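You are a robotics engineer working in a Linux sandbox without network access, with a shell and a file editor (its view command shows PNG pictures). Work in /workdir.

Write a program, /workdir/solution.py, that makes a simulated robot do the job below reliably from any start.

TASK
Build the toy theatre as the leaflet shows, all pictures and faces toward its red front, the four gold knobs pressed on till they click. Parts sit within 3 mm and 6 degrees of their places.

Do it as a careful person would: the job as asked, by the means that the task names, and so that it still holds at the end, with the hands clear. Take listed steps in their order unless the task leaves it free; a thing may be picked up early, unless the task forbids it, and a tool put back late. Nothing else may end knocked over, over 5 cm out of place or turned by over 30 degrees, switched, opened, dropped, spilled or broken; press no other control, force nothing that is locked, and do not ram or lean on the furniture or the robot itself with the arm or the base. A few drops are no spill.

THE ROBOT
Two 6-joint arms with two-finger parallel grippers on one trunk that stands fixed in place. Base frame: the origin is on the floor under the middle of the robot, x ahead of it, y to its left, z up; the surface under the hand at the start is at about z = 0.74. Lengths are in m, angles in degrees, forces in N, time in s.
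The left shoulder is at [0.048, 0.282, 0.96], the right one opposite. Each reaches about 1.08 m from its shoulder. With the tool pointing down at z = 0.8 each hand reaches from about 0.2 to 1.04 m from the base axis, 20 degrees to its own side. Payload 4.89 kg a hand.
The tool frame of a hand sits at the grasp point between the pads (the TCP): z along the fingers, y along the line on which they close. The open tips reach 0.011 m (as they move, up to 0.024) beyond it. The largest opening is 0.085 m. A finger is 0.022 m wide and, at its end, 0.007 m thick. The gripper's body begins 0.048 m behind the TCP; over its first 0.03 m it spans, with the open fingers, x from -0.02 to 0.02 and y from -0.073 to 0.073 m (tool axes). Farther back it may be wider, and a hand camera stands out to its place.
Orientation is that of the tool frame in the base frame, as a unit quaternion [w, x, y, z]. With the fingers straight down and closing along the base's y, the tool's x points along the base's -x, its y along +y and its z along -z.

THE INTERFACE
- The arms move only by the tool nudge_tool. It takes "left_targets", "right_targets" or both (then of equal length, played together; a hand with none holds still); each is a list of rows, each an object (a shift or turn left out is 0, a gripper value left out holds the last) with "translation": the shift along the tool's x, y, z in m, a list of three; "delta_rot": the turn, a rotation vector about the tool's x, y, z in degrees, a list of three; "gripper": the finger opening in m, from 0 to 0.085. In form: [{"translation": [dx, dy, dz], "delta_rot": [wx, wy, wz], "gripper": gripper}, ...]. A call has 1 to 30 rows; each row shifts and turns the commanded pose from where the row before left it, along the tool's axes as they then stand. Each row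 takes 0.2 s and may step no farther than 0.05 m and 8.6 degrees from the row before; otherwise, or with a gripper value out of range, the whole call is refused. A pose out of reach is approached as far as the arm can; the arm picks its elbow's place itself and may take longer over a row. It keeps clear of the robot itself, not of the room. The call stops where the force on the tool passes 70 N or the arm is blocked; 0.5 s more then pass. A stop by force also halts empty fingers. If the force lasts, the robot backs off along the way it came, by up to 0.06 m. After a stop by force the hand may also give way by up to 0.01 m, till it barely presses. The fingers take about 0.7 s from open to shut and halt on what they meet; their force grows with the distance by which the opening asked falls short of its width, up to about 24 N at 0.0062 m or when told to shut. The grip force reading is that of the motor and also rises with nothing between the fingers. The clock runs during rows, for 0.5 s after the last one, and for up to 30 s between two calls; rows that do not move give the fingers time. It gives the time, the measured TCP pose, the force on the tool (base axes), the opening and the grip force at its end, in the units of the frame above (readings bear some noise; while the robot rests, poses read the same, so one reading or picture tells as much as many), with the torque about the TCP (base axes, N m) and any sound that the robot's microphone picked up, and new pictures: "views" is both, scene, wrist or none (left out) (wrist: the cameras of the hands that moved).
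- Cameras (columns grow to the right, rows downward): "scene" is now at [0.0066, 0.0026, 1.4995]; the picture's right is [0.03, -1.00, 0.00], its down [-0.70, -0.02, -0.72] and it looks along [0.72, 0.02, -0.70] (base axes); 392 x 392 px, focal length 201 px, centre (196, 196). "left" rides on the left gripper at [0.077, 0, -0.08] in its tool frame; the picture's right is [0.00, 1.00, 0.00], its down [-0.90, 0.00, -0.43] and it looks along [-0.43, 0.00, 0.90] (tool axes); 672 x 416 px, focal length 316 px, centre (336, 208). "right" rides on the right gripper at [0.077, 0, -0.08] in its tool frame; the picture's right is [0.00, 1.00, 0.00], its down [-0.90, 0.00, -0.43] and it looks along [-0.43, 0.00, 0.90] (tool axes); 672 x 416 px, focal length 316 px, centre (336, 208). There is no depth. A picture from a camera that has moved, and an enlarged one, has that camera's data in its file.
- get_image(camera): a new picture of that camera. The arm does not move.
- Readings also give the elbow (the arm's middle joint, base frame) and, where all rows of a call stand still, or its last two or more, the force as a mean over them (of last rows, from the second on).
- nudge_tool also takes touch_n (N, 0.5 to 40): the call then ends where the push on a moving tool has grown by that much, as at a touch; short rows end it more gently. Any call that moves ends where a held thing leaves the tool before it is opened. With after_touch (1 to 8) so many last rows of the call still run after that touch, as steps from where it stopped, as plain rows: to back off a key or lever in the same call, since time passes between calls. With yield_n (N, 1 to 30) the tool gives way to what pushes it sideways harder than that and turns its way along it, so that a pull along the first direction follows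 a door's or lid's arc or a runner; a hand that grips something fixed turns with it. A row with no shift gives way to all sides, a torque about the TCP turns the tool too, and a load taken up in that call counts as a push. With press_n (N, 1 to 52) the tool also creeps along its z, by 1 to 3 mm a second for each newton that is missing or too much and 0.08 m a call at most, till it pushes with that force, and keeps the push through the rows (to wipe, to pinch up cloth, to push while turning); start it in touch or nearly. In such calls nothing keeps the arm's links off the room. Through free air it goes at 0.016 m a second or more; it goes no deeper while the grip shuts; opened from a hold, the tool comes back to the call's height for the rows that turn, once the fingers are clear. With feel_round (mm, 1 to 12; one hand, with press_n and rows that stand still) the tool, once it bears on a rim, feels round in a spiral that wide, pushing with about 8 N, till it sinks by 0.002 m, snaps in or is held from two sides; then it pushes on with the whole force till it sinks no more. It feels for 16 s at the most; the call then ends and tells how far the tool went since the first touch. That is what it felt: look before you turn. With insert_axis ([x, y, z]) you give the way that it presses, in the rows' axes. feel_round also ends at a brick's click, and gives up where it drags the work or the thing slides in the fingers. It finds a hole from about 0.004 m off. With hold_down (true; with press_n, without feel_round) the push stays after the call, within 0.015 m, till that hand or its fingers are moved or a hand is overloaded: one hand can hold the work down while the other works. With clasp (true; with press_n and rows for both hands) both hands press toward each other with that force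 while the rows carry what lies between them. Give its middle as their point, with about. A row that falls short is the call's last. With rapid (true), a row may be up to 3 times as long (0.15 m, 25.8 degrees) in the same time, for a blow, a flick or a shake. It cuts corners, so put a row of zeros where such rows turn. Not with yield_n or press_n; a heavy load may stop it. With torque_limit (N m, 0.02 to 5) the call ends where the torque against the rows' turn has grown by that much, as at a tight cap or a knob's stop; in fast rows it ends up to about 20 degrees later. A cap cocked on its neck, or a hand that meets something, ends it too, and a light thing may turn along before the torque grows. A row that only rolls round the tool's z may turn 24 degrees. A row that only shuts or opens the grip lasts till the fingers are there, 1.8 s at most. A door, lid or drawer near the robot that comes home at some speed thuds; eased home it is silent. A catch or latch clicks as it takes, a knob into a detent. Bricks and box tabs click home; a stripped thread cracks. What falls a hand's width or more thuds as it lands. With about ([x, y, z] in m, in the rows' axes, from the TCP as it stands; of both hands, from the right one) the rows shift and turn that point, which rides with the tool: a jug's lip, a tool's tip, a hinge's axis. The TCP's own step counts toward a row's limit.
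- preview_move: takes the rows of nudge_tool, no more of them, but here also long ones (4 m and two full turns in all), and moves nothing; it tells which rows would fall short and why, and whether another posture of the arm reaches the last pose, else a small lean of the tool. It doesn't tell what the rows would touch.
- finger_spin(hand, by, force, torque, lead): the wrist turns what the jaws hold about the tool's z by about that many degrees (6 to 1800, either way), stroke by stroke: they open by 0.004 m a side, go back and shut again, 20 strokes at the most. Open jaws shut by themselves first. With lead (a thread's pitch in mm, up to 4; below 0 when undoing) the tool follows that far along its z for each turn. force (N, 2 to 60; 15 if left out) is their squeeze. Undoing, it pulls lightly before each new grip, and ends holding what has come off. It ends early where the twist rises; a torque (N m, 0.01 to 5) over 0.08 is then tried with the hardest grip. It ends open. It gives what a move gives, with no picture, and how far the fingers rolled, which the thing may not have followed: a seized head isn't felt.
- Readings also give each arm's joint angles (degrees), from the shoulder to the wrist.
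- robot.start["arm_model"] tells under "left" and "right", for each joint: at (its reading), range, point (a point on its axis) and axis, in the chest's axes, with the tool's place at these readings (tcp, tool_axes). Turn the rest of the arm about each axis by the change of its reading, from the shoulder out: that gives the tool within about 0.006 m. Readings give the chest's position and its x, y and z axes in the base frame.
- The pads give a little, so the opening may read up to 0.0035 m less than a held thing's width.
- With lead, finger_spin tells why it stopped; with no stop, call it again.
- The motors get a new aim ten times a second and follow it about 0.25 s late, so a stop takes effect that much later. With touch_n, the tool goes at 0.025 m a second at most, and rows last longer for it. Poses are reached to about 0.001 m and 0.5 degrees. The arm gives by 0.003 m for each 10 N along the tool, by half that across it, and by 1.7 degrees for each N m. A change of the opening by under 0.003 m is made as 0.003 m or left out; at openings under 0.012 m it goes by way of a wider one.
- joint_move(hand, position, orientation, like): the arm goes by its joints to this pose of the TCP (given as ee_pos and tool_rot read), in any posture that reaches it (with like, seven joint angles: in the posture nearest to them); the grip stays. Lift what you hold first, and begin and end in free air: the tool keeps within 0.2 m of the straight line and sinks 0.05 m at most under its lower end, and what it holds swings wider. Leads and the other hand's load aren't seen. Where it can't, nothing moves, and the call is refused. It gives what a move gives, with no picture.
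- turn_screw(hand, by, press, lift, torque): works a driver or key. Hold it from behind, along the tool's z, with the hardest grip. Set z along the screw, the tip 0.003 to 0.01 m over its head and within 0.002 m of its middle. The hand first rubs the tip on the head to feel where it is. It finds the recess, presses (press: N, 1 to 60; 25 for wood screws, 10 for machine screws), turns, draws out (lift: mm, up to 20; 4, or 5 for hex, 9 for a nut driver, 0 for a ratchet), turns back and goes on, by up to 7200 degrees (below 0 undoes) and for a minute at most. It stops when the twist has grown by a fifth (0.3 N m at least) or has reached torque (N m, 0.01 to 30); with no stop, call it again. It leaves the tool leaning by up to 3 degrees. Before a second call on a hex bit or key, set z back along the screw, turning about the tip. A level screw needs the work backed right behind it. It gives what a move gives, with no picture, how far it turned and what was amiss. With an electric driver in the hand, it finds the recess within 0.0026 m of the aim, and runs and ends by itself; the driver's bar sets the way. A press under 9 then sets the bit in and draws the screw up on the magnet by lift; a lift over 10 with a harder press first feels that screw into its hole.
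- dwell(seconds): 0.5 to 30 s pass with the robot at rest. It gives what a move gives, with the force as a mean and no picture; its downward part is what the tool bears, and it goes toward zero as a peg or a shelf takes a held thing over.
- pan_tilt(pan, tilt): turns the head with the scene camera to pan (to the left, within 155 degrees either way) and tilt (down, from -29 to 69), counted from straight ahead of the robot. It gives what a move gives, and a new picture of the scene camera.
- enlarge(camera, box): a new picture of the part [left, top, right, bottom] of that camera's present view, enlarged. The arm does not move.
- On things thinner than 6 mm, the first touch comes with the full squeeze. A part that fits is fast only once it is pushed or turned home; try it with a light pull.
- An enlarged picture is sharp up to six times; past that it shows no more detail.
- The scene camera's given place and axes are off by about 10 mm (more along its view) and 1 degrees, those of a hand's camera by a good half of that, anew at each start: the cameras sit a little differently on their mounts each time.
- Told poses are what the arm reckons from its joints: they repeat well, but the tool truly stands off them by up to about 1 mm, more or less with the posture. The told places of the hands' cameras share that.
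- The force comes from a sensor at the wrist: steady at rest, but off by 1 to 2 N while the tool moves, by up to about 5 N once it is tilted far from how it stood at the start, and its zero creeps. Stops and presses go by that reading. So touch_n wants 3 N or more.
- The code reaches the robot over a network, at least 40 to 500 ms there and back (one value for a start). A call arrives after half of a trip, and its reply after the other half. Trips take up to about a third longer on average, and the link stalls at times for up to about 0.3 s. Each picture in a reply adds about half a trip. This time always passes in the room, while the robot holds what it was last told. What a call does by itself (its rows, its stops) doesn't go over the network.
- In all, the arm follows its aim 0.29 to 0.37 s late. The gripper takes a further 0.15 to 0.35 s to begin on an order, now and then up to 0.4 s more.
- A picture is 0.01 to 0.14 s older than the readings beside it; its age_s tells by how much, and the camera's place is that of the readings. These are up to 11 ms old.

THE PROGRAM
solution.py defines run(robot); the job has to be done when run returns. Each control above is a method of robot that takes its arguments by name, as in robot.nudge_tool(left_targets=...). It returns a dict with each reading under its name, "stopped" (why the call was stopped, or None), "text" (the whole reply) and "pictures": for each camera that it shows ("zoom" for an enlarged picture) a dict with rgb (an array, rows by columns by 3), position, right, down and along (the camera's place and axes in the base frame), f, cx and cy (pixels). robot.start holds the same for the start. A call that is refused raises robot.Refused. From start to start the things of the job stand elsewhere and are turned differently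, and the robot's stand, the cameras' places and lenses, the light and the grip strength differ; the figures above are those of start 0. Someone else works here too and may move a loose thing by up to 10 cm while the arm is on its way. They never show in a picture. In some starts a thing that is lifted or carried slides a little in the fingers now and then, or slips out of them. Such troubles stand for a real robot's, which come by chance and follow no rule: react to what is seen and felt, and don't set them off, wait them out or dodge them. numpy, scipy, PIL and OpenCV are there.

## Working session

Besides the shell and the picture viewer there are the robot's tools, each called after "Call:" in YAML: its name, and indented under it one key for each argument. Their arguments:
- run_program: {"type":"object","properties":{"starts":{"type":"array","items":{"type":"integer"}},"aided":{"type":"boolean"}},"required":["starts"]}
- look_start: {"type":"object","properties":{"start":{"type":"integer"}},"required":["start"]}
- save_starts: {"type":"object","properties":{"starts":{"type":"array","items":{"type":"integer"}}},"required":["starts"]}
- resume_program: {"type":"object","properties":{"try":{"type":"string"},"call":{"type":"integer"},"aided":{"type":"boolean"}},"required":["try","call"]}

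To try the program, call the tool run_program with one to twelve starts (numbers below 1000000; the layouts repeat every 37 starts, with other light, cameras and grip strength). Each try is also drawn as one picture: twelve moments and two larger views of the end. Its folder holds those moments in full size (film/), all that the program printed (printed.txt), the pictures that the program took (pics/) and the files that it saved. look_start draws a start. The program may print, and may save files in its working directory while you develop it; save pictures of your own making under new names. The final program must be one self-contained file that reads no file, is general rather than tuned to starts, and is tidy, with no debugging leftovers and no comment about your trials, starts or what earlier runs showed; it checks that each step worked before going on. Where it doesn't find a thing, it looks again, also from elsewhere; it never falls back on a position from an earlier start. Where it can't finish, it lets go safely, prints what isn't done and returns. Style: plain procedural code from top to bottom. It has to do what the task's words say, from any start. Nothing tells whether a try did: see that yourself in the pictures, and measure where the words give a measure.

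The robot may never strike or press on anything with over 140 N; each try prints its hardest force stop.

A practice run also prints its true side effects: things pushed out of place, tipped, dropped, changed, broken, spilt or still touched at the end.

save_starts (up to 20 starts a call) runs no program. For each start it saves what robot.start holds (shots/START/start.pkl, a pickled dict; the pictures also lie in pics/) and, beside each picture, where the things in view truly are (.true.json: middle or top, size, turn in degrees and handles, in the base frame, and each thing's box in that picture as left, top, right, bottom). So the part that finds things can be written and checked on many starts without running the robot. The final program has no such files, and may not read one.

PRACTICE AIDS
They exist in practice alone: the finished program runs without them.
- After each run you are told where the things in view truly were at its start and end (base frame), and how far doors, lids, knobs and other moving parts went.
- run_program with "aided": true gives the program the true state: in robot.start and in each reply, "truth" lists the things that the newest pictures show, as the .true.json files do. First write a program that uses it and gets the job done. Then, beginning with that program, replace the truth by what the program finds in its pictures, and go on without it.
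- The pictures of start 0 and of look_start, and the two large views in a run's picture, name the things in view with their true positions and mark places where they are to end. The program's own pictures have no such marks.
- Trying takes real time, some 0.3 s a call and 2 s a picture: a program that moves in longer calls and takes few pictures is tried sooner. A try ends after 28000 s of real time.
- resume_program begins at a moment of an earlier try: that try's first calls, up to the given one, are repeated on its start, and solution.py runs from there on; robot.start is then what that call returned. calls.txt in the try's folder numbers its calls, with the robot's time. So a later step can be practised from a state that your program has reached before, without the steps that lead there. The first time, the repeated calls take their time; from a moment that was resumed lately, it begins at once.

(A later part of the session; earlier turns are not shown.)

```bash
cd /workdir; cat src/c_vision.py src/d_survey.py
```

```text
# ---------------------------------------------------------------- pictures

HUES = np.repeat([RED, WOOD, GREEN, BLUE, PURPLE, PINK, RED], [8, 24, 58, 34, 26, 23, 7]).astype(np.uint8)
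TONES = np.array([[0.20, 0.20, 0.20], [0.75, -0.75, 0.0], [0.43, 0.43, -0.86]], np.float32)
PROBES = np.array([0, -1.5, 1.5, -4, 4, -9, 9])
DIRECTIONS = 8


def project(view, points):
    local = (points - view["camera"][:3, 3]) @ view["camera"][:3, :3]
    return local[..., :2] / np.maximum(local[..., 2:], 0.01) * view["f"] + view["centre"]


def rays_through(view, pixels):
    rays = np.concatenate([(pixels - view["centre"]) / view["f"], np.ones((len(pixels), 1))], 1)
    return rays / length(rays)[:, None] @ view["camera"][:3, :3].T


def in_frame(view, pixels, border=0):
    return ((pixels >= border) & (pixels <= np.array(view["image"].shape[1::-1]) - 1 - border)).all(-1)


def lookup(field, pixels, *layer):
    rows, columns = field.shape[:2]
    return field[(np.clip(pixels[..., 1] + 0.5, 0, rows - 1).astype(int),
                  np.clip(pixels[..., 0] + 0.5, 0, columns - 1).astype(int), *layer)]


def framing(hand, tool, target, size):
    """The view that a hand's camera would have, enlarged to that size (m) round the target; it has no picture."""
    state = hands[hand]
    view = {**state["view"], "camera": tool @ state["mount"] @ state["true"],
            "grippers": [(gripper(s["opening"]), tool if s is state else s["tool"]) for s in hands.values()]}
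    whole = np.array(view["image"].shape[1::-1])
    share = np.clip(size * view["f"] / length(target - view["camera"][:3, 3]) / whole[1], 1 / 6, 1)
    corner = np.clip(project(view, target) - whole * share / 2, 0, whole * (1 - share))
    return {**view, "f": view["f"] / share, "centre": (view["centre"] - corner) / share,
            "box": [*corner.astype(int).tolist(), *(corner + whole * share).astype(int).tolist()]}


def photo(hand, target=None, size=0.0):
    """A picture of a hand's camera; with a target, enlarged round it."""
    if target is None:
        return view_of(hand, link["robot"].get_image(camera=hand)["pictures"][hand])
    frame = framing(hand, hands[hand]["tool"], target, size)["box"]
    return view_of(hand, link["robot"].enlarge(camera=hand, box=frame)["pictures"]["zoom"])


def told_pose(picture):
    pose = shift(*picture["position"])
    pose[:3, :3] = Rotation.from_matrix(np.array([picture[k] for k in ("right", "down", "along")]).T).as_matrix()
    return pose


def view_of(hand, picture):
    """A picture with its camera, whose place is tied to the tool's so that both share their error."""
    told = told_pose(picture)
    told[:3, 3] = (hands[hand]["tool"] @ hands[hand]["mount"])[:3, 3]
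    return {"hand": hand, "told": told, "camera": told @ hands[hand]["true"], "f": picture["f"],
            "centre": np.array([picture["cx"], picture["cy"]]) - 0.5, "image": np.array(picture["rgb"]),
            "grippers": [(gripper(state["opening"]), state["tool"]) for state in hands.values()]}


def develop(view):
    """Adds colour labels, tones, and the strength of edges by direction to a picture."""
    if "labels" not in view:
        image = cv2.GaussianBlur(view["image"].astype(np.float32), (0, 0), 0.8) * hands[view["hand"]]["white"]
        hue, saturation, value = cv2.split(cv2.cvtColor(image, cv2.COLOR_RGB2HSV))
        view["labels"] = HUES[(hue / 2).astype(int) % 180]
        view["labels"][saturation < 0.27] = GREY
        view["labels"][value < 30] = DARK
        for form, pose in view["grippers"]:
            for corners in (carry(pose, piece["corners"]) for piece in form["solids"]):
                if carry(inverse(view["camera"]), corners)[:, 2].min() > 0.02:
                    cv2.fillConvexPoly(view["labels"], cv2.convexHull(project(view, corners).astype(np.int32)), DARK)
        view["tones"], view["light"] = image @ TONES.T, cv2.blur(value, (9, 9)) + 25
        dx, dy = (cv2.Sobel(view["tones"], -1, i, 1 - i) / view["light"][..., None] / 8 for i in (1, 0))
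        xx, xy, yy = (dx * dx).sum(2), (dx * dy).sum(2), (dy * dy).sum(2)
        layers = []
        for angle in np.arange(DIRECTIONS) * np.pi / DIRECTIONS:
            across = math.cos(2 * angle) * (xx - yy) + math.sin(2 * angle) * 2 * xy - 0.4 * (xx + yy)
            layers.append(cv2.dilate(np.minimum(np.sqrt(np.maximum(across, 0)) / 0.025, 1), np.ones((2, 2))))
        view["edges"] = np.dstack([cv2.GaussianBlur(layer, (0, 0), 1.0) for layer in layers]).astype(np.float16)
    return view


def cast(eye, rays, bodies):
    """Distance, colour and normal of what each ray meets first, and which of the bodies it is (-1: none)."""
    depth = (eye[2] - TABLE) / np.maximum(-rays[:, 2], 1e-3)
    colour, owner = np.full(len(rays), GREY), np.full(len(rays), -1)
    normal = np.tile([0.0, 0.0, 1.0], (len(rays), 1))
    for index, (form, pose) in enumerate(bodies):
        start, ways = (eye - pose[:3, 3]) @ pose[:3, :3], rays @ pose[:3, :3] + 1e-12
        for piece in [form, *form["solids"]]:
            offset = piece["middle"] - start
            near = np.flatnonzero(offset @ offset - (ways @ offset) ** 2 < piece["radius"] ** 2)
            if piece is form and not len(near):
                break
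            if piece is not form and len(near):
                slope = ways[near] @ piece["planes"][:, :3].T
                reach = -(piece["planes"] @ [*start, 1]) / slope
                entry = np.where(slope < 0, reach, -np.inf)
                first, face = entry.max(1), entry.argmax(1)
                hit = (first > 0) & (first < np.minimum(np.where(slope > 0, reach, np.inf).min(1), depth[near]))
                near, face = near[hit], face[hit]
                depth[near], colour[near], owner[near] = first[hit], piece["colours"][face], index
                normal[near] = piece["planes"][face, :3] @ pose[:3, :3].T
    return depth, colour, normal, owner


def bodies_but(view, name):
    return [(shape_of(n), pose_of(n)) for n in things if n != name] + view["grippers"]


def template(view, name, pose, most=260):
    """Points on the thing's edges that this picture should show, and the colours beside them."""
    form, eye, lines = shape_of(name), view["camera"][:3, 3], []
    for piece in form["solids"]:
        facing = piece["planes"] @ [*carry(inverse(pose), eye), 1] > 0
        a, b, f, g = piece["edges"].T
        crease = (piece["planes"][f, :3] * piece["planes"][g, :3]).sum(1) < 0.5
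        lines.append(piece["corners"][np.stack([a, b], 1)[(facing[f] != facing[g]) | (facing[f] & crease)]])
    lines = np.concatenate(lines)
    spans = length(lines[:, 1] - lines[:, 0])
    pitch = 2.0 * length(carry(pose, form["middle"]) - eye) / view["f"]
    along = np.arange(pitch / 2, spans.sum(), pitch)
    line = np.searchsorted(np.cumsum(spans), along)
    way = (lines[line, 1] - lines[line, 0]) / spans[line, None]
    points = lines[line, 1] - way * (np.cumsum(spans)[line] - along)[:, None]
    pixels = project(view, carry(pose, points))
    across = (project(view, carry(pose, points + way * 1e-4)) - pixels)[:, ::-1] * [1, -1]
    across /= length(across)[:, None] + 1e-12
    keep = np.unique((pixels / 2.5).round(), axis=0, return_index=True)[1]
    keep = keep[in_frame(view, pixels[keep], 4)]
    total, keep = len(keep), chance.permutation(keep)[:2 * most]
    points, pixels, across = points[keep], pixels[keep], across[keep]
    probes = pixels[:, None] + across[:, None] * PROBES[:, None]
    bodies = [(form, pose), *bodies_but(view, name)]
    depth, colour, normal, owner = (part.reshape(len(keep), len(PROBES), *part.shape[1:]) for part in
                                    cast(eye, rays_through(view, probes.reshape(-1, 2)), bodies))
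    distance = length(carry(pose, points) - eye)[:, None]
    hidden = ((owner > 0) & (depth < distance - 0.004)) | (owner >= len(bodies) - len(view["grippers"]))
    step = (np.abs(depth[:, 1] - depth[:, 2]) > 0.008) | ((normal[:, 1] * normal[:, 2]).sum(1) < 0.7)
    weight = np.where(colour[:, 1] != colour[:, 2], 1.0, 0.4 * step)
    shown = np.flatnonzero((weight > 0) & (depth[:, 0] > distance[:, 0] - 0.0004) & ~hidden[:, :5].any(1))
    inner = np.where(owner[:, 1] == 0, colour[:, 1], colour[:, 2])[:, None]
    sign = np.where(owner == 0, (colour != DARK) * 1, -1 * (colour != inner)) * ~hidden * (PROBES != 0)
    size, shown = total * len(shown) / max(len(keep), 1), shown[:most]
    return {"view": view, "name": name, "points": points[shown], "across": across[shown], "weight": weight[shown],
            "colour": np.where(owner == 0, colour, inner)[shown], "sign": sign[shown], "size": size}


def likeness(sheets, poses):
    """For each pose, how well edges and colours agree with the pictures, from about 0 to 1."""
    total, sizes = np.zeros(len(poses)), 0.0
    for sheet in sheets:
        if len(sheet["points"]) < 6:
            continue
        view, across, sign = develop(sheet["view"]), sheet["across"], sheet["sign"]
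        pixels = project(view, sheet["points"] @ poses[:, :3, :3].transpose(0, 2, 1) + poses[:, None, :3, 3])
        direction = (np.arctan2(across[:, 1], across[:, 0]) * DIRECTIONS / np.pi).round().astype(int) % DIRECTIONS
        edges = lookup(view["edges"], pixels, direction) @ sheet["weight"] / sheet["weight"].sum()
        point, probe = (index[::3] for index in np.nonzero(sign))
        same = lookup(view["labels"], pixels[:, point] + across[point] * PROBES[probe, None]) == sheet["colour"][point, probe]
        sign = sign[point, probe]
        colours = same @ (sign / np.where(sign > 0, (sign > 0).sum(), (sign < 0).sum() + 10))
        total += math.sqrt(sheet["size"]) * (edges + colours) / 2
        sizes += math.sqrt(sheet["size"])
    return total / max(sizes, 5)


def twisted(twists):
    """Poses from shifts (mm) and rotation vectors (degrees)."""
    poses = np.tile(np.eye(4), (len(twists), 1, 1))
    poses[:, :3, :3] = Rotation.from_rotvec(twists[:, 3:], degrees=True).as_matrix()
    poses[:, :3, 3] = twists[:, :3] / 1000
    return poses


def templates(views, name, pose, others):
    """Templates of a thing at a pose, and of others that move with it, all in its own axes."""
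    sheets = [template(view, name, pose, 120) for view in views]
    for view, rider in itertools.product(views, others):
        relative = inverse(pose_of(name)) @ pose_of(rider)
        sheet = template(view, rider, pose @ relative, 60)
        sheets.append({**sheet, "points": carry(relative, sheet["points"])})
    return sheets


def seek(name, views, pose, spread, pivot=np.eye(4), others=()):
    """The likeliest pose near the given one and its likeness. The spread is about the pivot, in the thing's axes."""
    spread, centre = np.array(spread, float), np.zeros(6)
    width, sheets = spread, []
    for attempt, count in enumerate((900, 300, 200, 150, 150, 100, 100)):
        if attempt in (0, 3):
            sheets = templates(views, name, pose @ pivot @ twisted(centre[None])[0] @ inverse(pivot), others)
        twists = centre + width * chance.normal(size=(count, 6)) * (np.arange(count) > 0)[:, None]
        poses = pose @ pivot @ twisted(twists) @ inverse(pivot)
        scores = likeness(sheets, poses)
        order = np.argsort(0.004 * ((twists / (spread + 1e-9)) ** 2).sum(1) - scores)
        centre, width = twists[order[0]], 0.5 * twists[order[:12]].std(0) + 0.25 * width
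    return poses[order[0]], scores[order[0]]


def matches(view, name, pose, reach):
    """Where the picture shows the thing's edges, looked for within so many pixels."""
    sheet = template(view, name, pose)
    if len(sheet["points"]) < 6:
        return None
    pixels, steps = project(view, carry(pose, sheet["points"])), np.arange(-reach - 1.5, reach + 1.6, 0.5)
    along = sheet["across"][:, None, ::-1] * [1, -1]
    grid = (pixels[:, None] + sheet["across"][:, None] * steps[:, None])
    profile = sum(cv2.remap(develop(view)["tones"], (grid + k * along).astype(np.float32), None, cv2.INTER_LINEAR,
                            borderMode=cv2.BORDER_REPLICATE) for k in (-1.5, 0, 1.5)) / 3
    slope = length(profile[:, 4:] - profile[:, :-4]) / 2 / lookup(view["light"], pixels)[:, None]
    before, here, after, steps = slope[:, :-2], slope[:, 1:-1], slope[:, 2:], steps[3:-3]
    worth = np.minimum(here, 0.06) * ((here >= before) & (here >= after)) * np.exp(-(steps / reach) ** 2)
    best = np.arange(len(worth)), worth.argmax(1)
    offset = steps[best[1]] + 0.25 * ((after - before) / np.maximum(2 * here - before - after, 1e-9))[best].clip(-1, 1)
    weight = sheet["weight"] * np.clip(here[best] / 0.025 - 0.2, 0, 1) * (worth[best] > 0)
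    return {**sheet, "pixels": pixels + sheet["across"] * offset[:, None], "weight": weight}


def unknown(spread, names=(), views=(), pivot=np.eye(4)):
    """A small move, shared by things (about the first one's pivot) or by cameras (each in its own axes)."""
    return {"spread": np.array(spread, float), "names": names, "views": views, "pivot": pivot, "moved": np.zeros(6)}


def solve(found, unknowns, slack, rounds=4):
    """Moves things and cameras so that the edges fit; returns the standard errors of the unknowns."""
    spread = np.concatenate([u["spread"] for u in unknowns])
    scale = spread * np.tile([0.001] * 3 + [math.pi / 180] * 3, len(unknowns))
    for _ in range(rounds):
        normal = np.eye(len(spread))
        pull = -np.concatenate([u["moved"] for u in unknowns]) / (spread + 1e-12)
        for match in filter(None, found):
            view = match["view"]
            points = carry(pose_of(match["name"]), match["points"]) if match["name"] else match["points"]
            miss = ((match["pixels"] - project(view, points)) * match["across"]).sum(1)
            slope = np.stack([((project(view, points + 1e-6 * e) - project(view, points)) * match["across"]).sum(1)
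                              for e in np.eye(3)], 1) * 1e6
            rows = np.zeros((len(miss), len(unknowns), 6))
            for k, u in enumerate(unknowns):
                sign = (match["name"] in u["names"]) - any(view is v for v in u["views"])
                if sign:
                    frame = pose_of(u["names"][0]) @ u["pivot"] if sign > 0 else view["camera"]
                    local = slope @ frame[:3, :3]
                    rows[:, k] = sign * np.hstack([local, np.cross(carry(inverse(frame), points), local)])
            rows = rows.reshape(len(miss), -1) * scale
            weight = match["weight"] / (1 + (miss / slack) ** 2) ** 2 * 0.25
            normal += rows.T * weight @ rows
            pull += rows.T @ (weight * miss)
        for u, step in zip(unknowns, (np.linalg.solve(normal, pull) * spread).reshape(-1, 6)):
            u["moved"] += step
            if u["names"]:
                frame = pose_of(u["names"][0]) @ u["pivot"]
                for name in u["names"]:
                    things[name]["pose"] = frame @ twisted(step[None])[0] @ inverse(frame) @ pose_of(name)
            for view in u["views"]:
                view["camera"] = view["camera"] @ twisted(step[None])[0]
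< truncated lines 261-271 >
    return likeness([template(view, name, pose_of(name)) for view in views], pose_of(name)[None])[0]


# ---------------------------------------------------------------- finding things on the table

CELL = 0.003
PLAN = np.stack(np.meshgrid(np.arange(0.2, 1.25, CELL), np.arange(-0.7, 0.7, CELL), indexing="ij"), -1)


def plan_view(views, height, colour, without=None):
    """For each cell of the table at that height: the share of the pictures that show the colour there."""
    points = np.concatenate([PLAN, np.full((*PLAN.shape[:2], 1), height)], -1)
    votes, looks = np.zeros(PLAN.shape[:2], np.float32), np.full(PLAN.shape[:2], 0.05, np.float32)
    for view in views:
        pixels = project(view, points)
        label = lookup(develop(view)["labels"], pixels)
        weight = in_frame(view, pixels) * (label != DARK) * ((view["camera"][2, 3] - height) / length(points - view["camera"][:3, 3])) ** 2
        votes += weight * (label == colour)
        looks += weight
    return votes / looks


def candidates(name, views, rest, angles, count):
    """Poses at which the thing, resting so, fits the plan view best."""
    form, piece = shape_of(name), shape_of(name)["solids"][0]
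    rest = shift(*-carry(rest, piece["middle"])[:2], TABLE - carry(rest, form["corners"])[:, 2].min()) @ rest
    steps = np.arange(-int(piece["radius"] / CELL) - 5, int(piece["radius"] / CELL) + 6) * CELL
    rays = np.stack([*np.meshgrid(steps, steps, indexing="ij"), np.full((len(steps),) * 2, -10.0)], -1).reshape(-1, 3)
    _, colour, _, owner = cast(np.array([0, 0, TABLE + 10]), rays / length(rays)[:, None], [({**form, "solids": [piece]}, rest)])
    inside = (owner == 0).reshape(len(steps), -1).astype(np.float32)
    ring = cv2.dilate(inside, np.ones((9, 9))) - inside
    height = 0.3 * TABLE + 0.7 * carry(rest, piece["corners"])[:, 2].max()
    plan = plan_view(views, height, np.bincount(colour[owner == 0]).argmax())
    kernel, middle = inside / inside.sum() - 0.8 * ring / ring.sum(), (len(steps) - 1) / 2
    fits = np.stack([cv2.filter2D(plan, -1, cv2.warpAffine(
        kernel, cv2.getRotationMatrix2D((middle, middle), float(angle), 1), kernel.shape)) for angle in angles])
    best, poses = fits.max(0) * on_table(PLAN), []
    for known in set(things) - set(riders(name)):
        blot(best, carry(pose_of(known), shape_of(known)["corners"]), 0)
    for _ in range(count):
        cell = np.unravel_index(best.argmax(), best.shape)
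        if best[cell] < 0.1:
            break
        poses.append(shift(*PLAN[cell]) @ turn(z=angles[fits[:, cell[0], cell[1]].argmax()]) @ rest)
        blot(best, carry(poses[-1], form["corners"]), 3)
        best[length(PLAN - PLAN[cell]) < 0.015] = 0
    return poses


def blot(plan, corners, border):
    """Clears the cells of a plan on which a thing with these corners rests."""
    foot = corners[corners[:, 2] < TABLE + 0.0045, :2]
    if len(foot):
        outline = cv2.convexHull(((foot - PLAN[0, 0]) / CELL)[:, ::-1].round().astype(np.int32))
        cv2.fillConvexPoly(plan, outline, 0)
        cv2.polylines(plan, [outline], True, 0, 2 * border + 1)


def on_table(places, margin=0.0):
    across, deep = np.moveaxis((places - link["table"][:2, 3]) @ link["table"][:2, :2], -1, 0)
    return (across < -margin) & (across > margin - 1.12) & (deep > margin) & (deep < 0.7 - margin)


def find_table(views):
    """The table's front right corner, from the two longest straight edges in its plane."""
    def line_strength(frames, points):
        total, count = 0.0, 20.0
        for view in views:
            pixels = project(develop(view), points @ frames[:, :3, :3].transpose(0, 2, 1) + frames[:, None, :3, 3])
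            run = np.gradient(pixels, axis=1)
            direction = (np.arctan2(run[..., 0], -run[..., 1]) * DIRECTIONS / np.pi).round().astype(int) % DIRECTIONS
            shown = in_frame(view, pixels, 3) & (lookup(view["labels"], pixels) != DARK)
            total, count = total + (lookup(view["edges"], pixels, direction) * shown).sum(1), count + shown.sum(1)
        return total / count

    grey = plan_view(views, TABLE, GREY)[:, np.abs(PLAN[0, :, 1]) < 0.45].mean(1)
    front = PLAN[np.argmax(np.convolve(grey, [1] * 10 + [-1] * 10, "same")[:200]), 0, 0]
    frames = np.array([shift(front + x, 0, TABLE) @ turn(z=a - 90) for x in np.arange(-0.03, 0.03, 0.002) for a in range(-12, 13)])
    frame = frames[line_strength(frames, np.outer(np.linspace(-0.5, 0.5, 40), [1, 0, 0])).argmax()]
    frames = np.array([frame @ shift(x) for x in np.arange(0.4, 0.9, 0.002)])
    return frames[line_strength(frames, np.outer(np.linspace(0.02, 0.68, 40), [0, 1, 0])).argmax()]


def best_views(name, views, pose, count):
    sizes = [template(view, name, pose, 20)["size"] for view in views]
    return [views[k] for k in np.argsort(sizes)[::-1][:count] if sizes[k] > 8]


def overlap(name, pose):
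    """How deep a thing at this pose would reach into others."""
    points = carry(pose, np.concatenate([shape_of(name)["cloud"], [shape_of(name)["solids"][0]["middle"]]]))
    return max([-gap(shape_of(n), pose_of(n), points) for n in things if n not in riders(name)], default=0)


def spot(name, views, angles=(0,), flips=(0,), count=4, rest=np.eye(4), spread=(3, 3, 0, 0, 0, 1.5), among=5):
    """Where on the table the pictures show such a thing: poses with their likeness, the best first."""
    found, pivot = [], shift(*shape_of(name)["solids"][0]["middle"]) @ inverse(rest)
    for pose in candidates(name, views, rest, angles, count):
        chosen = best_views(name, views, pose, among)
        found += [seek(name, chosen, pose @ pivot @ turn(z=flip) @ inverse(pivot), spread, pivot) for flip in flips]
    found = sorted((f for f in found if overlap(name, f[0]) < 0.003), key=lambda f: -f[1])
    return [f for k, f in enumerate(found) if all(length(f[0][:2, 3] - g[0][:2, 3]) > 0.012 for g in found[:k])]


def finger_match(hand, views):
    """Where a camera's pictures show its shut fingers: their mirror line, and the ends of their black backs."""
    views = [view for view in views if view["hand"] == hand]
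    bright = np.max([view["image"].mean(2) for view in views], 0).astype(np.float32)
    bright = cv2.GaussianBlur(np.minimum(bright, np.median(bright) * 0.7), (0, 0), 1)
    tool = views[0]["told"] @ inverse(hands[hand]["mount"])
    points = carry(tool, np.array([(0.008, 0, fingertip(0) - back) for back in (0.002, 0.0087, 0.014, 0.026)]))
    top, ends, middle, bottom = project(views[0], points)
    slope, first = cv2.Sobel(bright, -1, 1, 0), round(views[0]["centre"][0]) - 95
    columns, slants = np.meshgrid(first + np.arange(45, 145, 0.1), np.arange(-0.2, 0.2, 0.01))
    mirrors = {row: -np.convolve(*[slope[row, first:first + 190]] * 2) for row in range(round(top[1]), round(bottom[1]))}
    column = columns.flat[sum(np.interp(columns + slants * (row - middle[1]), first + np.arange(len(mirror)) / 2, mirror)
                              for row, mirror in mirrors.items()).argmax()]
    fall = -cv2.Sobel(bright, -1, 0, 1)[:, round(column) + np.array([-28, -26, -24, 24, 26, 28])].sum(1)
    rows = round(ends[1]) + np.arange(-45, 45)
    rows = rows[fall[rows].argmax()] + np.arange(-2, 3)
    return {"view": views[0], "name": None, "points": points[[2, 1]], "across": np.eye(2), "weight": np.array([20000, 4000]),
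            "pixels": np.array([(column, middle[1]), (ends[0], np.average(rows, weights=fall[rows] ** 2))])}


def calibrate(views):
    """Works out how each camera really sits on its hand, from pictures of the stage and of its own fingers."""
    for spread in ((9, 9, 5, 0.5, 0.5, 1.5), (3, 3, 2, 0.3, 0.3, 0.7)):
        stage, found = pose_of("stage"), []
        for view in views:
            if template(view, "stage", stage, 20)["size"] > 100:
                things["stage"]["pose"], score = seek("stage", [view], stage, spread)
                adjust([view], ["stage"], [unknown((6, 6, 6, 1.5, 1.5, 2), ["stage"])])
                if seen("stage", [view]) > 0.55:
                    found.append(matches(view, "stage", pose_of("stage"), 3))
        things["stage"]["pose"] = stage
        for view in views:
            view["camera"] = view["told"] @ hands[view["hand"]]["true"]
        found += [finger_match(hand, views) for hand in hands]
        mounts = [unknown((10, 10, 10, 1, 1, 1), views=[v for v in views if v["hand"] == hand]) for hand in hands]
        for slack in (100, 5, 1.5):
            solve(found, [unknown((30, 30, 0, 0, 0, 5), ["stage"]), *mounts], slack)
        for hand, mount in zip(hands, mounts):
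            hands[hand]["true"] = inverse(mount["views"][0]["told"]) @ mount["views"][0]["camera"]

# ---------------------------------------------------------------- looking over the table

SEARCHES = {
    "stage": {"angles": range(0, 180, 4), "flips": (0, 180), "spread": (6, 6, 0, 0, 0, 2)},
    "leaflet": {"angles": range(-115, -64, 5), "spread": (8, 8, 0, 0, 0, 4), "count": 6},
    "left rack": {"angles": range(-180, 0, 4), "spread": (5, 5, 0, 0, 0, 2)},
    "right rack": {"angles": range(-180, 0, 4), "spread": (5, 5, 0, 0, 0, 2)},
    **{name: {"angles": range(0, 180, 3), "spread": (10, 3, 0, 0, 0, 1.5)} for name in ("gable", "back bar")},
    **{name: {"spread": (4, 4, 0, 0, 0, 0)} for name in PEGS},
    **{f"knob {k}": {"spread": (3, 3, 0, 0, 0, 0), "count": 8} for k in (1, 2, 3, 4)},
}


def wake(robot):
    link.update(robot=robot, walls=[], heard="", table=shift(0.2, -0.7, TABLE) @ turn(z=-90))
    note(robot.start)
    for hand, state in hands.items():
        state.update(true=np.eye(4), white=np.ones(3, np.float32), load=None)
        state["mount"] = inverse(state["tool"]) @ told_pose(robot.start["pictures"][hand])
        state["view"] = view_of(hand, robot.start["pictures"][hand])


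def overview(wander=0.0):
    """Pictures of the whole table from above; both hands pass high over it side by side."""
    views = []
    for hand in hands:
        park(hand)
        fingers(hand, 0)
    for x, lean in ((0.42, 10), (0.60, 5), (0.78, 0)):
        for hand, state in hands.items():
            aside = wander * chance.uniform(-1, 1, 3)
            travel(hand, shift(x + aside[0], 0.22 * state["side"] + aside[1], 1.10) @ turn(y=lean)
                   @ turn(z=600 * aside[2]) @ DOWN)
            views.append(photo(hand))
    for hand in hands:
        park(hand)
    return views


def balance_white(views):
    for hand, state in hands.items():
        pixels = np.concatenate([v["image"][::4, ::4].reshape(-1, 3) for v in views if v["hand"] == hand]).astype(np.float32)
        grey = pixels[(pixels.min(1) > 50) & (pixels.min(1) > 0.78 * pixels.max(1))]
        state["white"] = 1 / np.median(grey / grey.mean(1, keepdims=True), 0)


def find_standing(name, views):
    """Enters a thing that stands on the table, if the pictures show it well enough."""
    found = spot(name, views, **SEARCHES[name])
    if not found or found[0][1] < 0.62:
        return False
    if name in things:
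        relocate(name, found[0][0])
    else:
        things[name] = {"pose": found[0][0]}
        for part, (x, y) in IN_RACK.get(name, {}).items():
            things[part] = {"pose": pose_of(name) @ mm(x, y, 6), "on": name}
    return True


def shown_colours(views, points, normal, bodies):
    """The colour labels at those of the points that the pictures show, weighted by how squarely they do."""
    votes = np.zeros(DARK + 1)
    for view in views:
        eye, pixels = view["camera"][:3, 3], project(view, points)
        rays = (points - eye) / length(points - eye)[:, None]
        shown = in_frame(view, pixels) & (cast(eye, rays, bodies + view["grippers"])[0] > length(points - eye) - 0.001)
        np.add.at(votes, lookup(develop(view)["labels"], pixels), shown * np.maximum(-rays @ normal - 0.1, 0))
    return votes


def sort_bars(views):
    """Of the loose bars, the gable is the one whose arch shows bare wood."""
    loose = [name for name in ("gable", "back bar") if name in things and not things[name].get("seat")]
    rim = np.array([(x, 0, z) for x, z in arc(88, 42, 10, 35, 145, 24)]) / 1000
    woods = [shown_colours(views, carry(pose_of(name), rim), pose_of(name)[:3, 2], []) for name in loose]
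    woods = [votes[WOOD] / (votes[WOOD] + votes[BLUE] + 1) for votes in woods]
    if len(loose) == 2 and woods[1] > woods[0]:
        things["gable"], things["back bar"] = things["back bar"], things["gable"]


def find_stars():
    """Looks at the gable from its sides until it is clear which is the blue one, its front."""
    sides, views = [pose_of("gable"), pose_of("gable") @ turn(z=180)], []
    face = np.array([(x, -2, z) for x in range(-60, 61, 6) for z in range(16, 38, 4)]) / 1000
    nearest_first = sorted(hands, key=lambda hand: length(shoulder(hand) - middle_of("gable")))
    for slant, hand, bearing in itertools.product((40, 25), nearest_first, (60, -60, 120, -120, 90, -90)):
        if go(hand, view_from(middle_of("gable"), 0.33, heading(sides[0]) + bearing, slant)):
            views.append(photo(hand))
            bodies = [(shape_of(name), pose_of(name)) for name in things]
            votes = [shown_colours(views, carry(side, face), -side[:3, 1], bodies) for side in sides]
            blue = [vote[BLUE] - vote[WOOD] for vote in votes]
            if abs(blue[0] - blue[1]) > 18:
                things["gable"]["pose"] = sides[np.argmax(blue)]
                return
    raise RuntimeError("the gable's stars were not found")


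def survey():
    """Finds the table and all things on it, and calibrates both cameras on the way."""
    views = overview()
    balance_white(views)
    for attempt in range(3):
        found = spot("stage", views, **SEARCHES["stage"], among=1)
        if found and found[0][1] > 0.55:
            break
        views += overview(0.04)
    else:
        raise RuntimeError("the stage was not found")
    things["stage"] = {"pose": found[0][0]}
    calibrate(views)
    link["table"] = find_table(views)
    things["other work"] = {"pose": link["table"]}
    link["walls"] = [inverse(link["table"])[axis] * -1 + [0, 0, 0, far] for axis, far in ((0, 0.02), (1, 0.72))]
    if not find_standing("leaflet", views):
        things["leaflet"] = {"pose": shift(pose_of("stage")[0, 3] + 0.1, pose_of("stage")[1, 3], TABLE) @ turn(z=-90)}
    for hand, state in hands.items():
        for bearing, slant in ((-30, 35), (60, 15), (-30, 5), (-120, 15)):
            if go(hand, drawn_in(hand, view_from(middle_of("stage"), 0.33, bearing * state["side"], slant))):
                views.append(photo(hand))
        park(hand)
    calibrate(views)
    link["views"] = views
    find_standing("leaflet", views)
    for attempt in range(3):
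        missing = [name for name in SEARCHES if name not in things and not find_standing(name, views)]
        if not missing or attempt == 2:
            break
        views = overview(0.04)
    sort_bars(link["views"])
```

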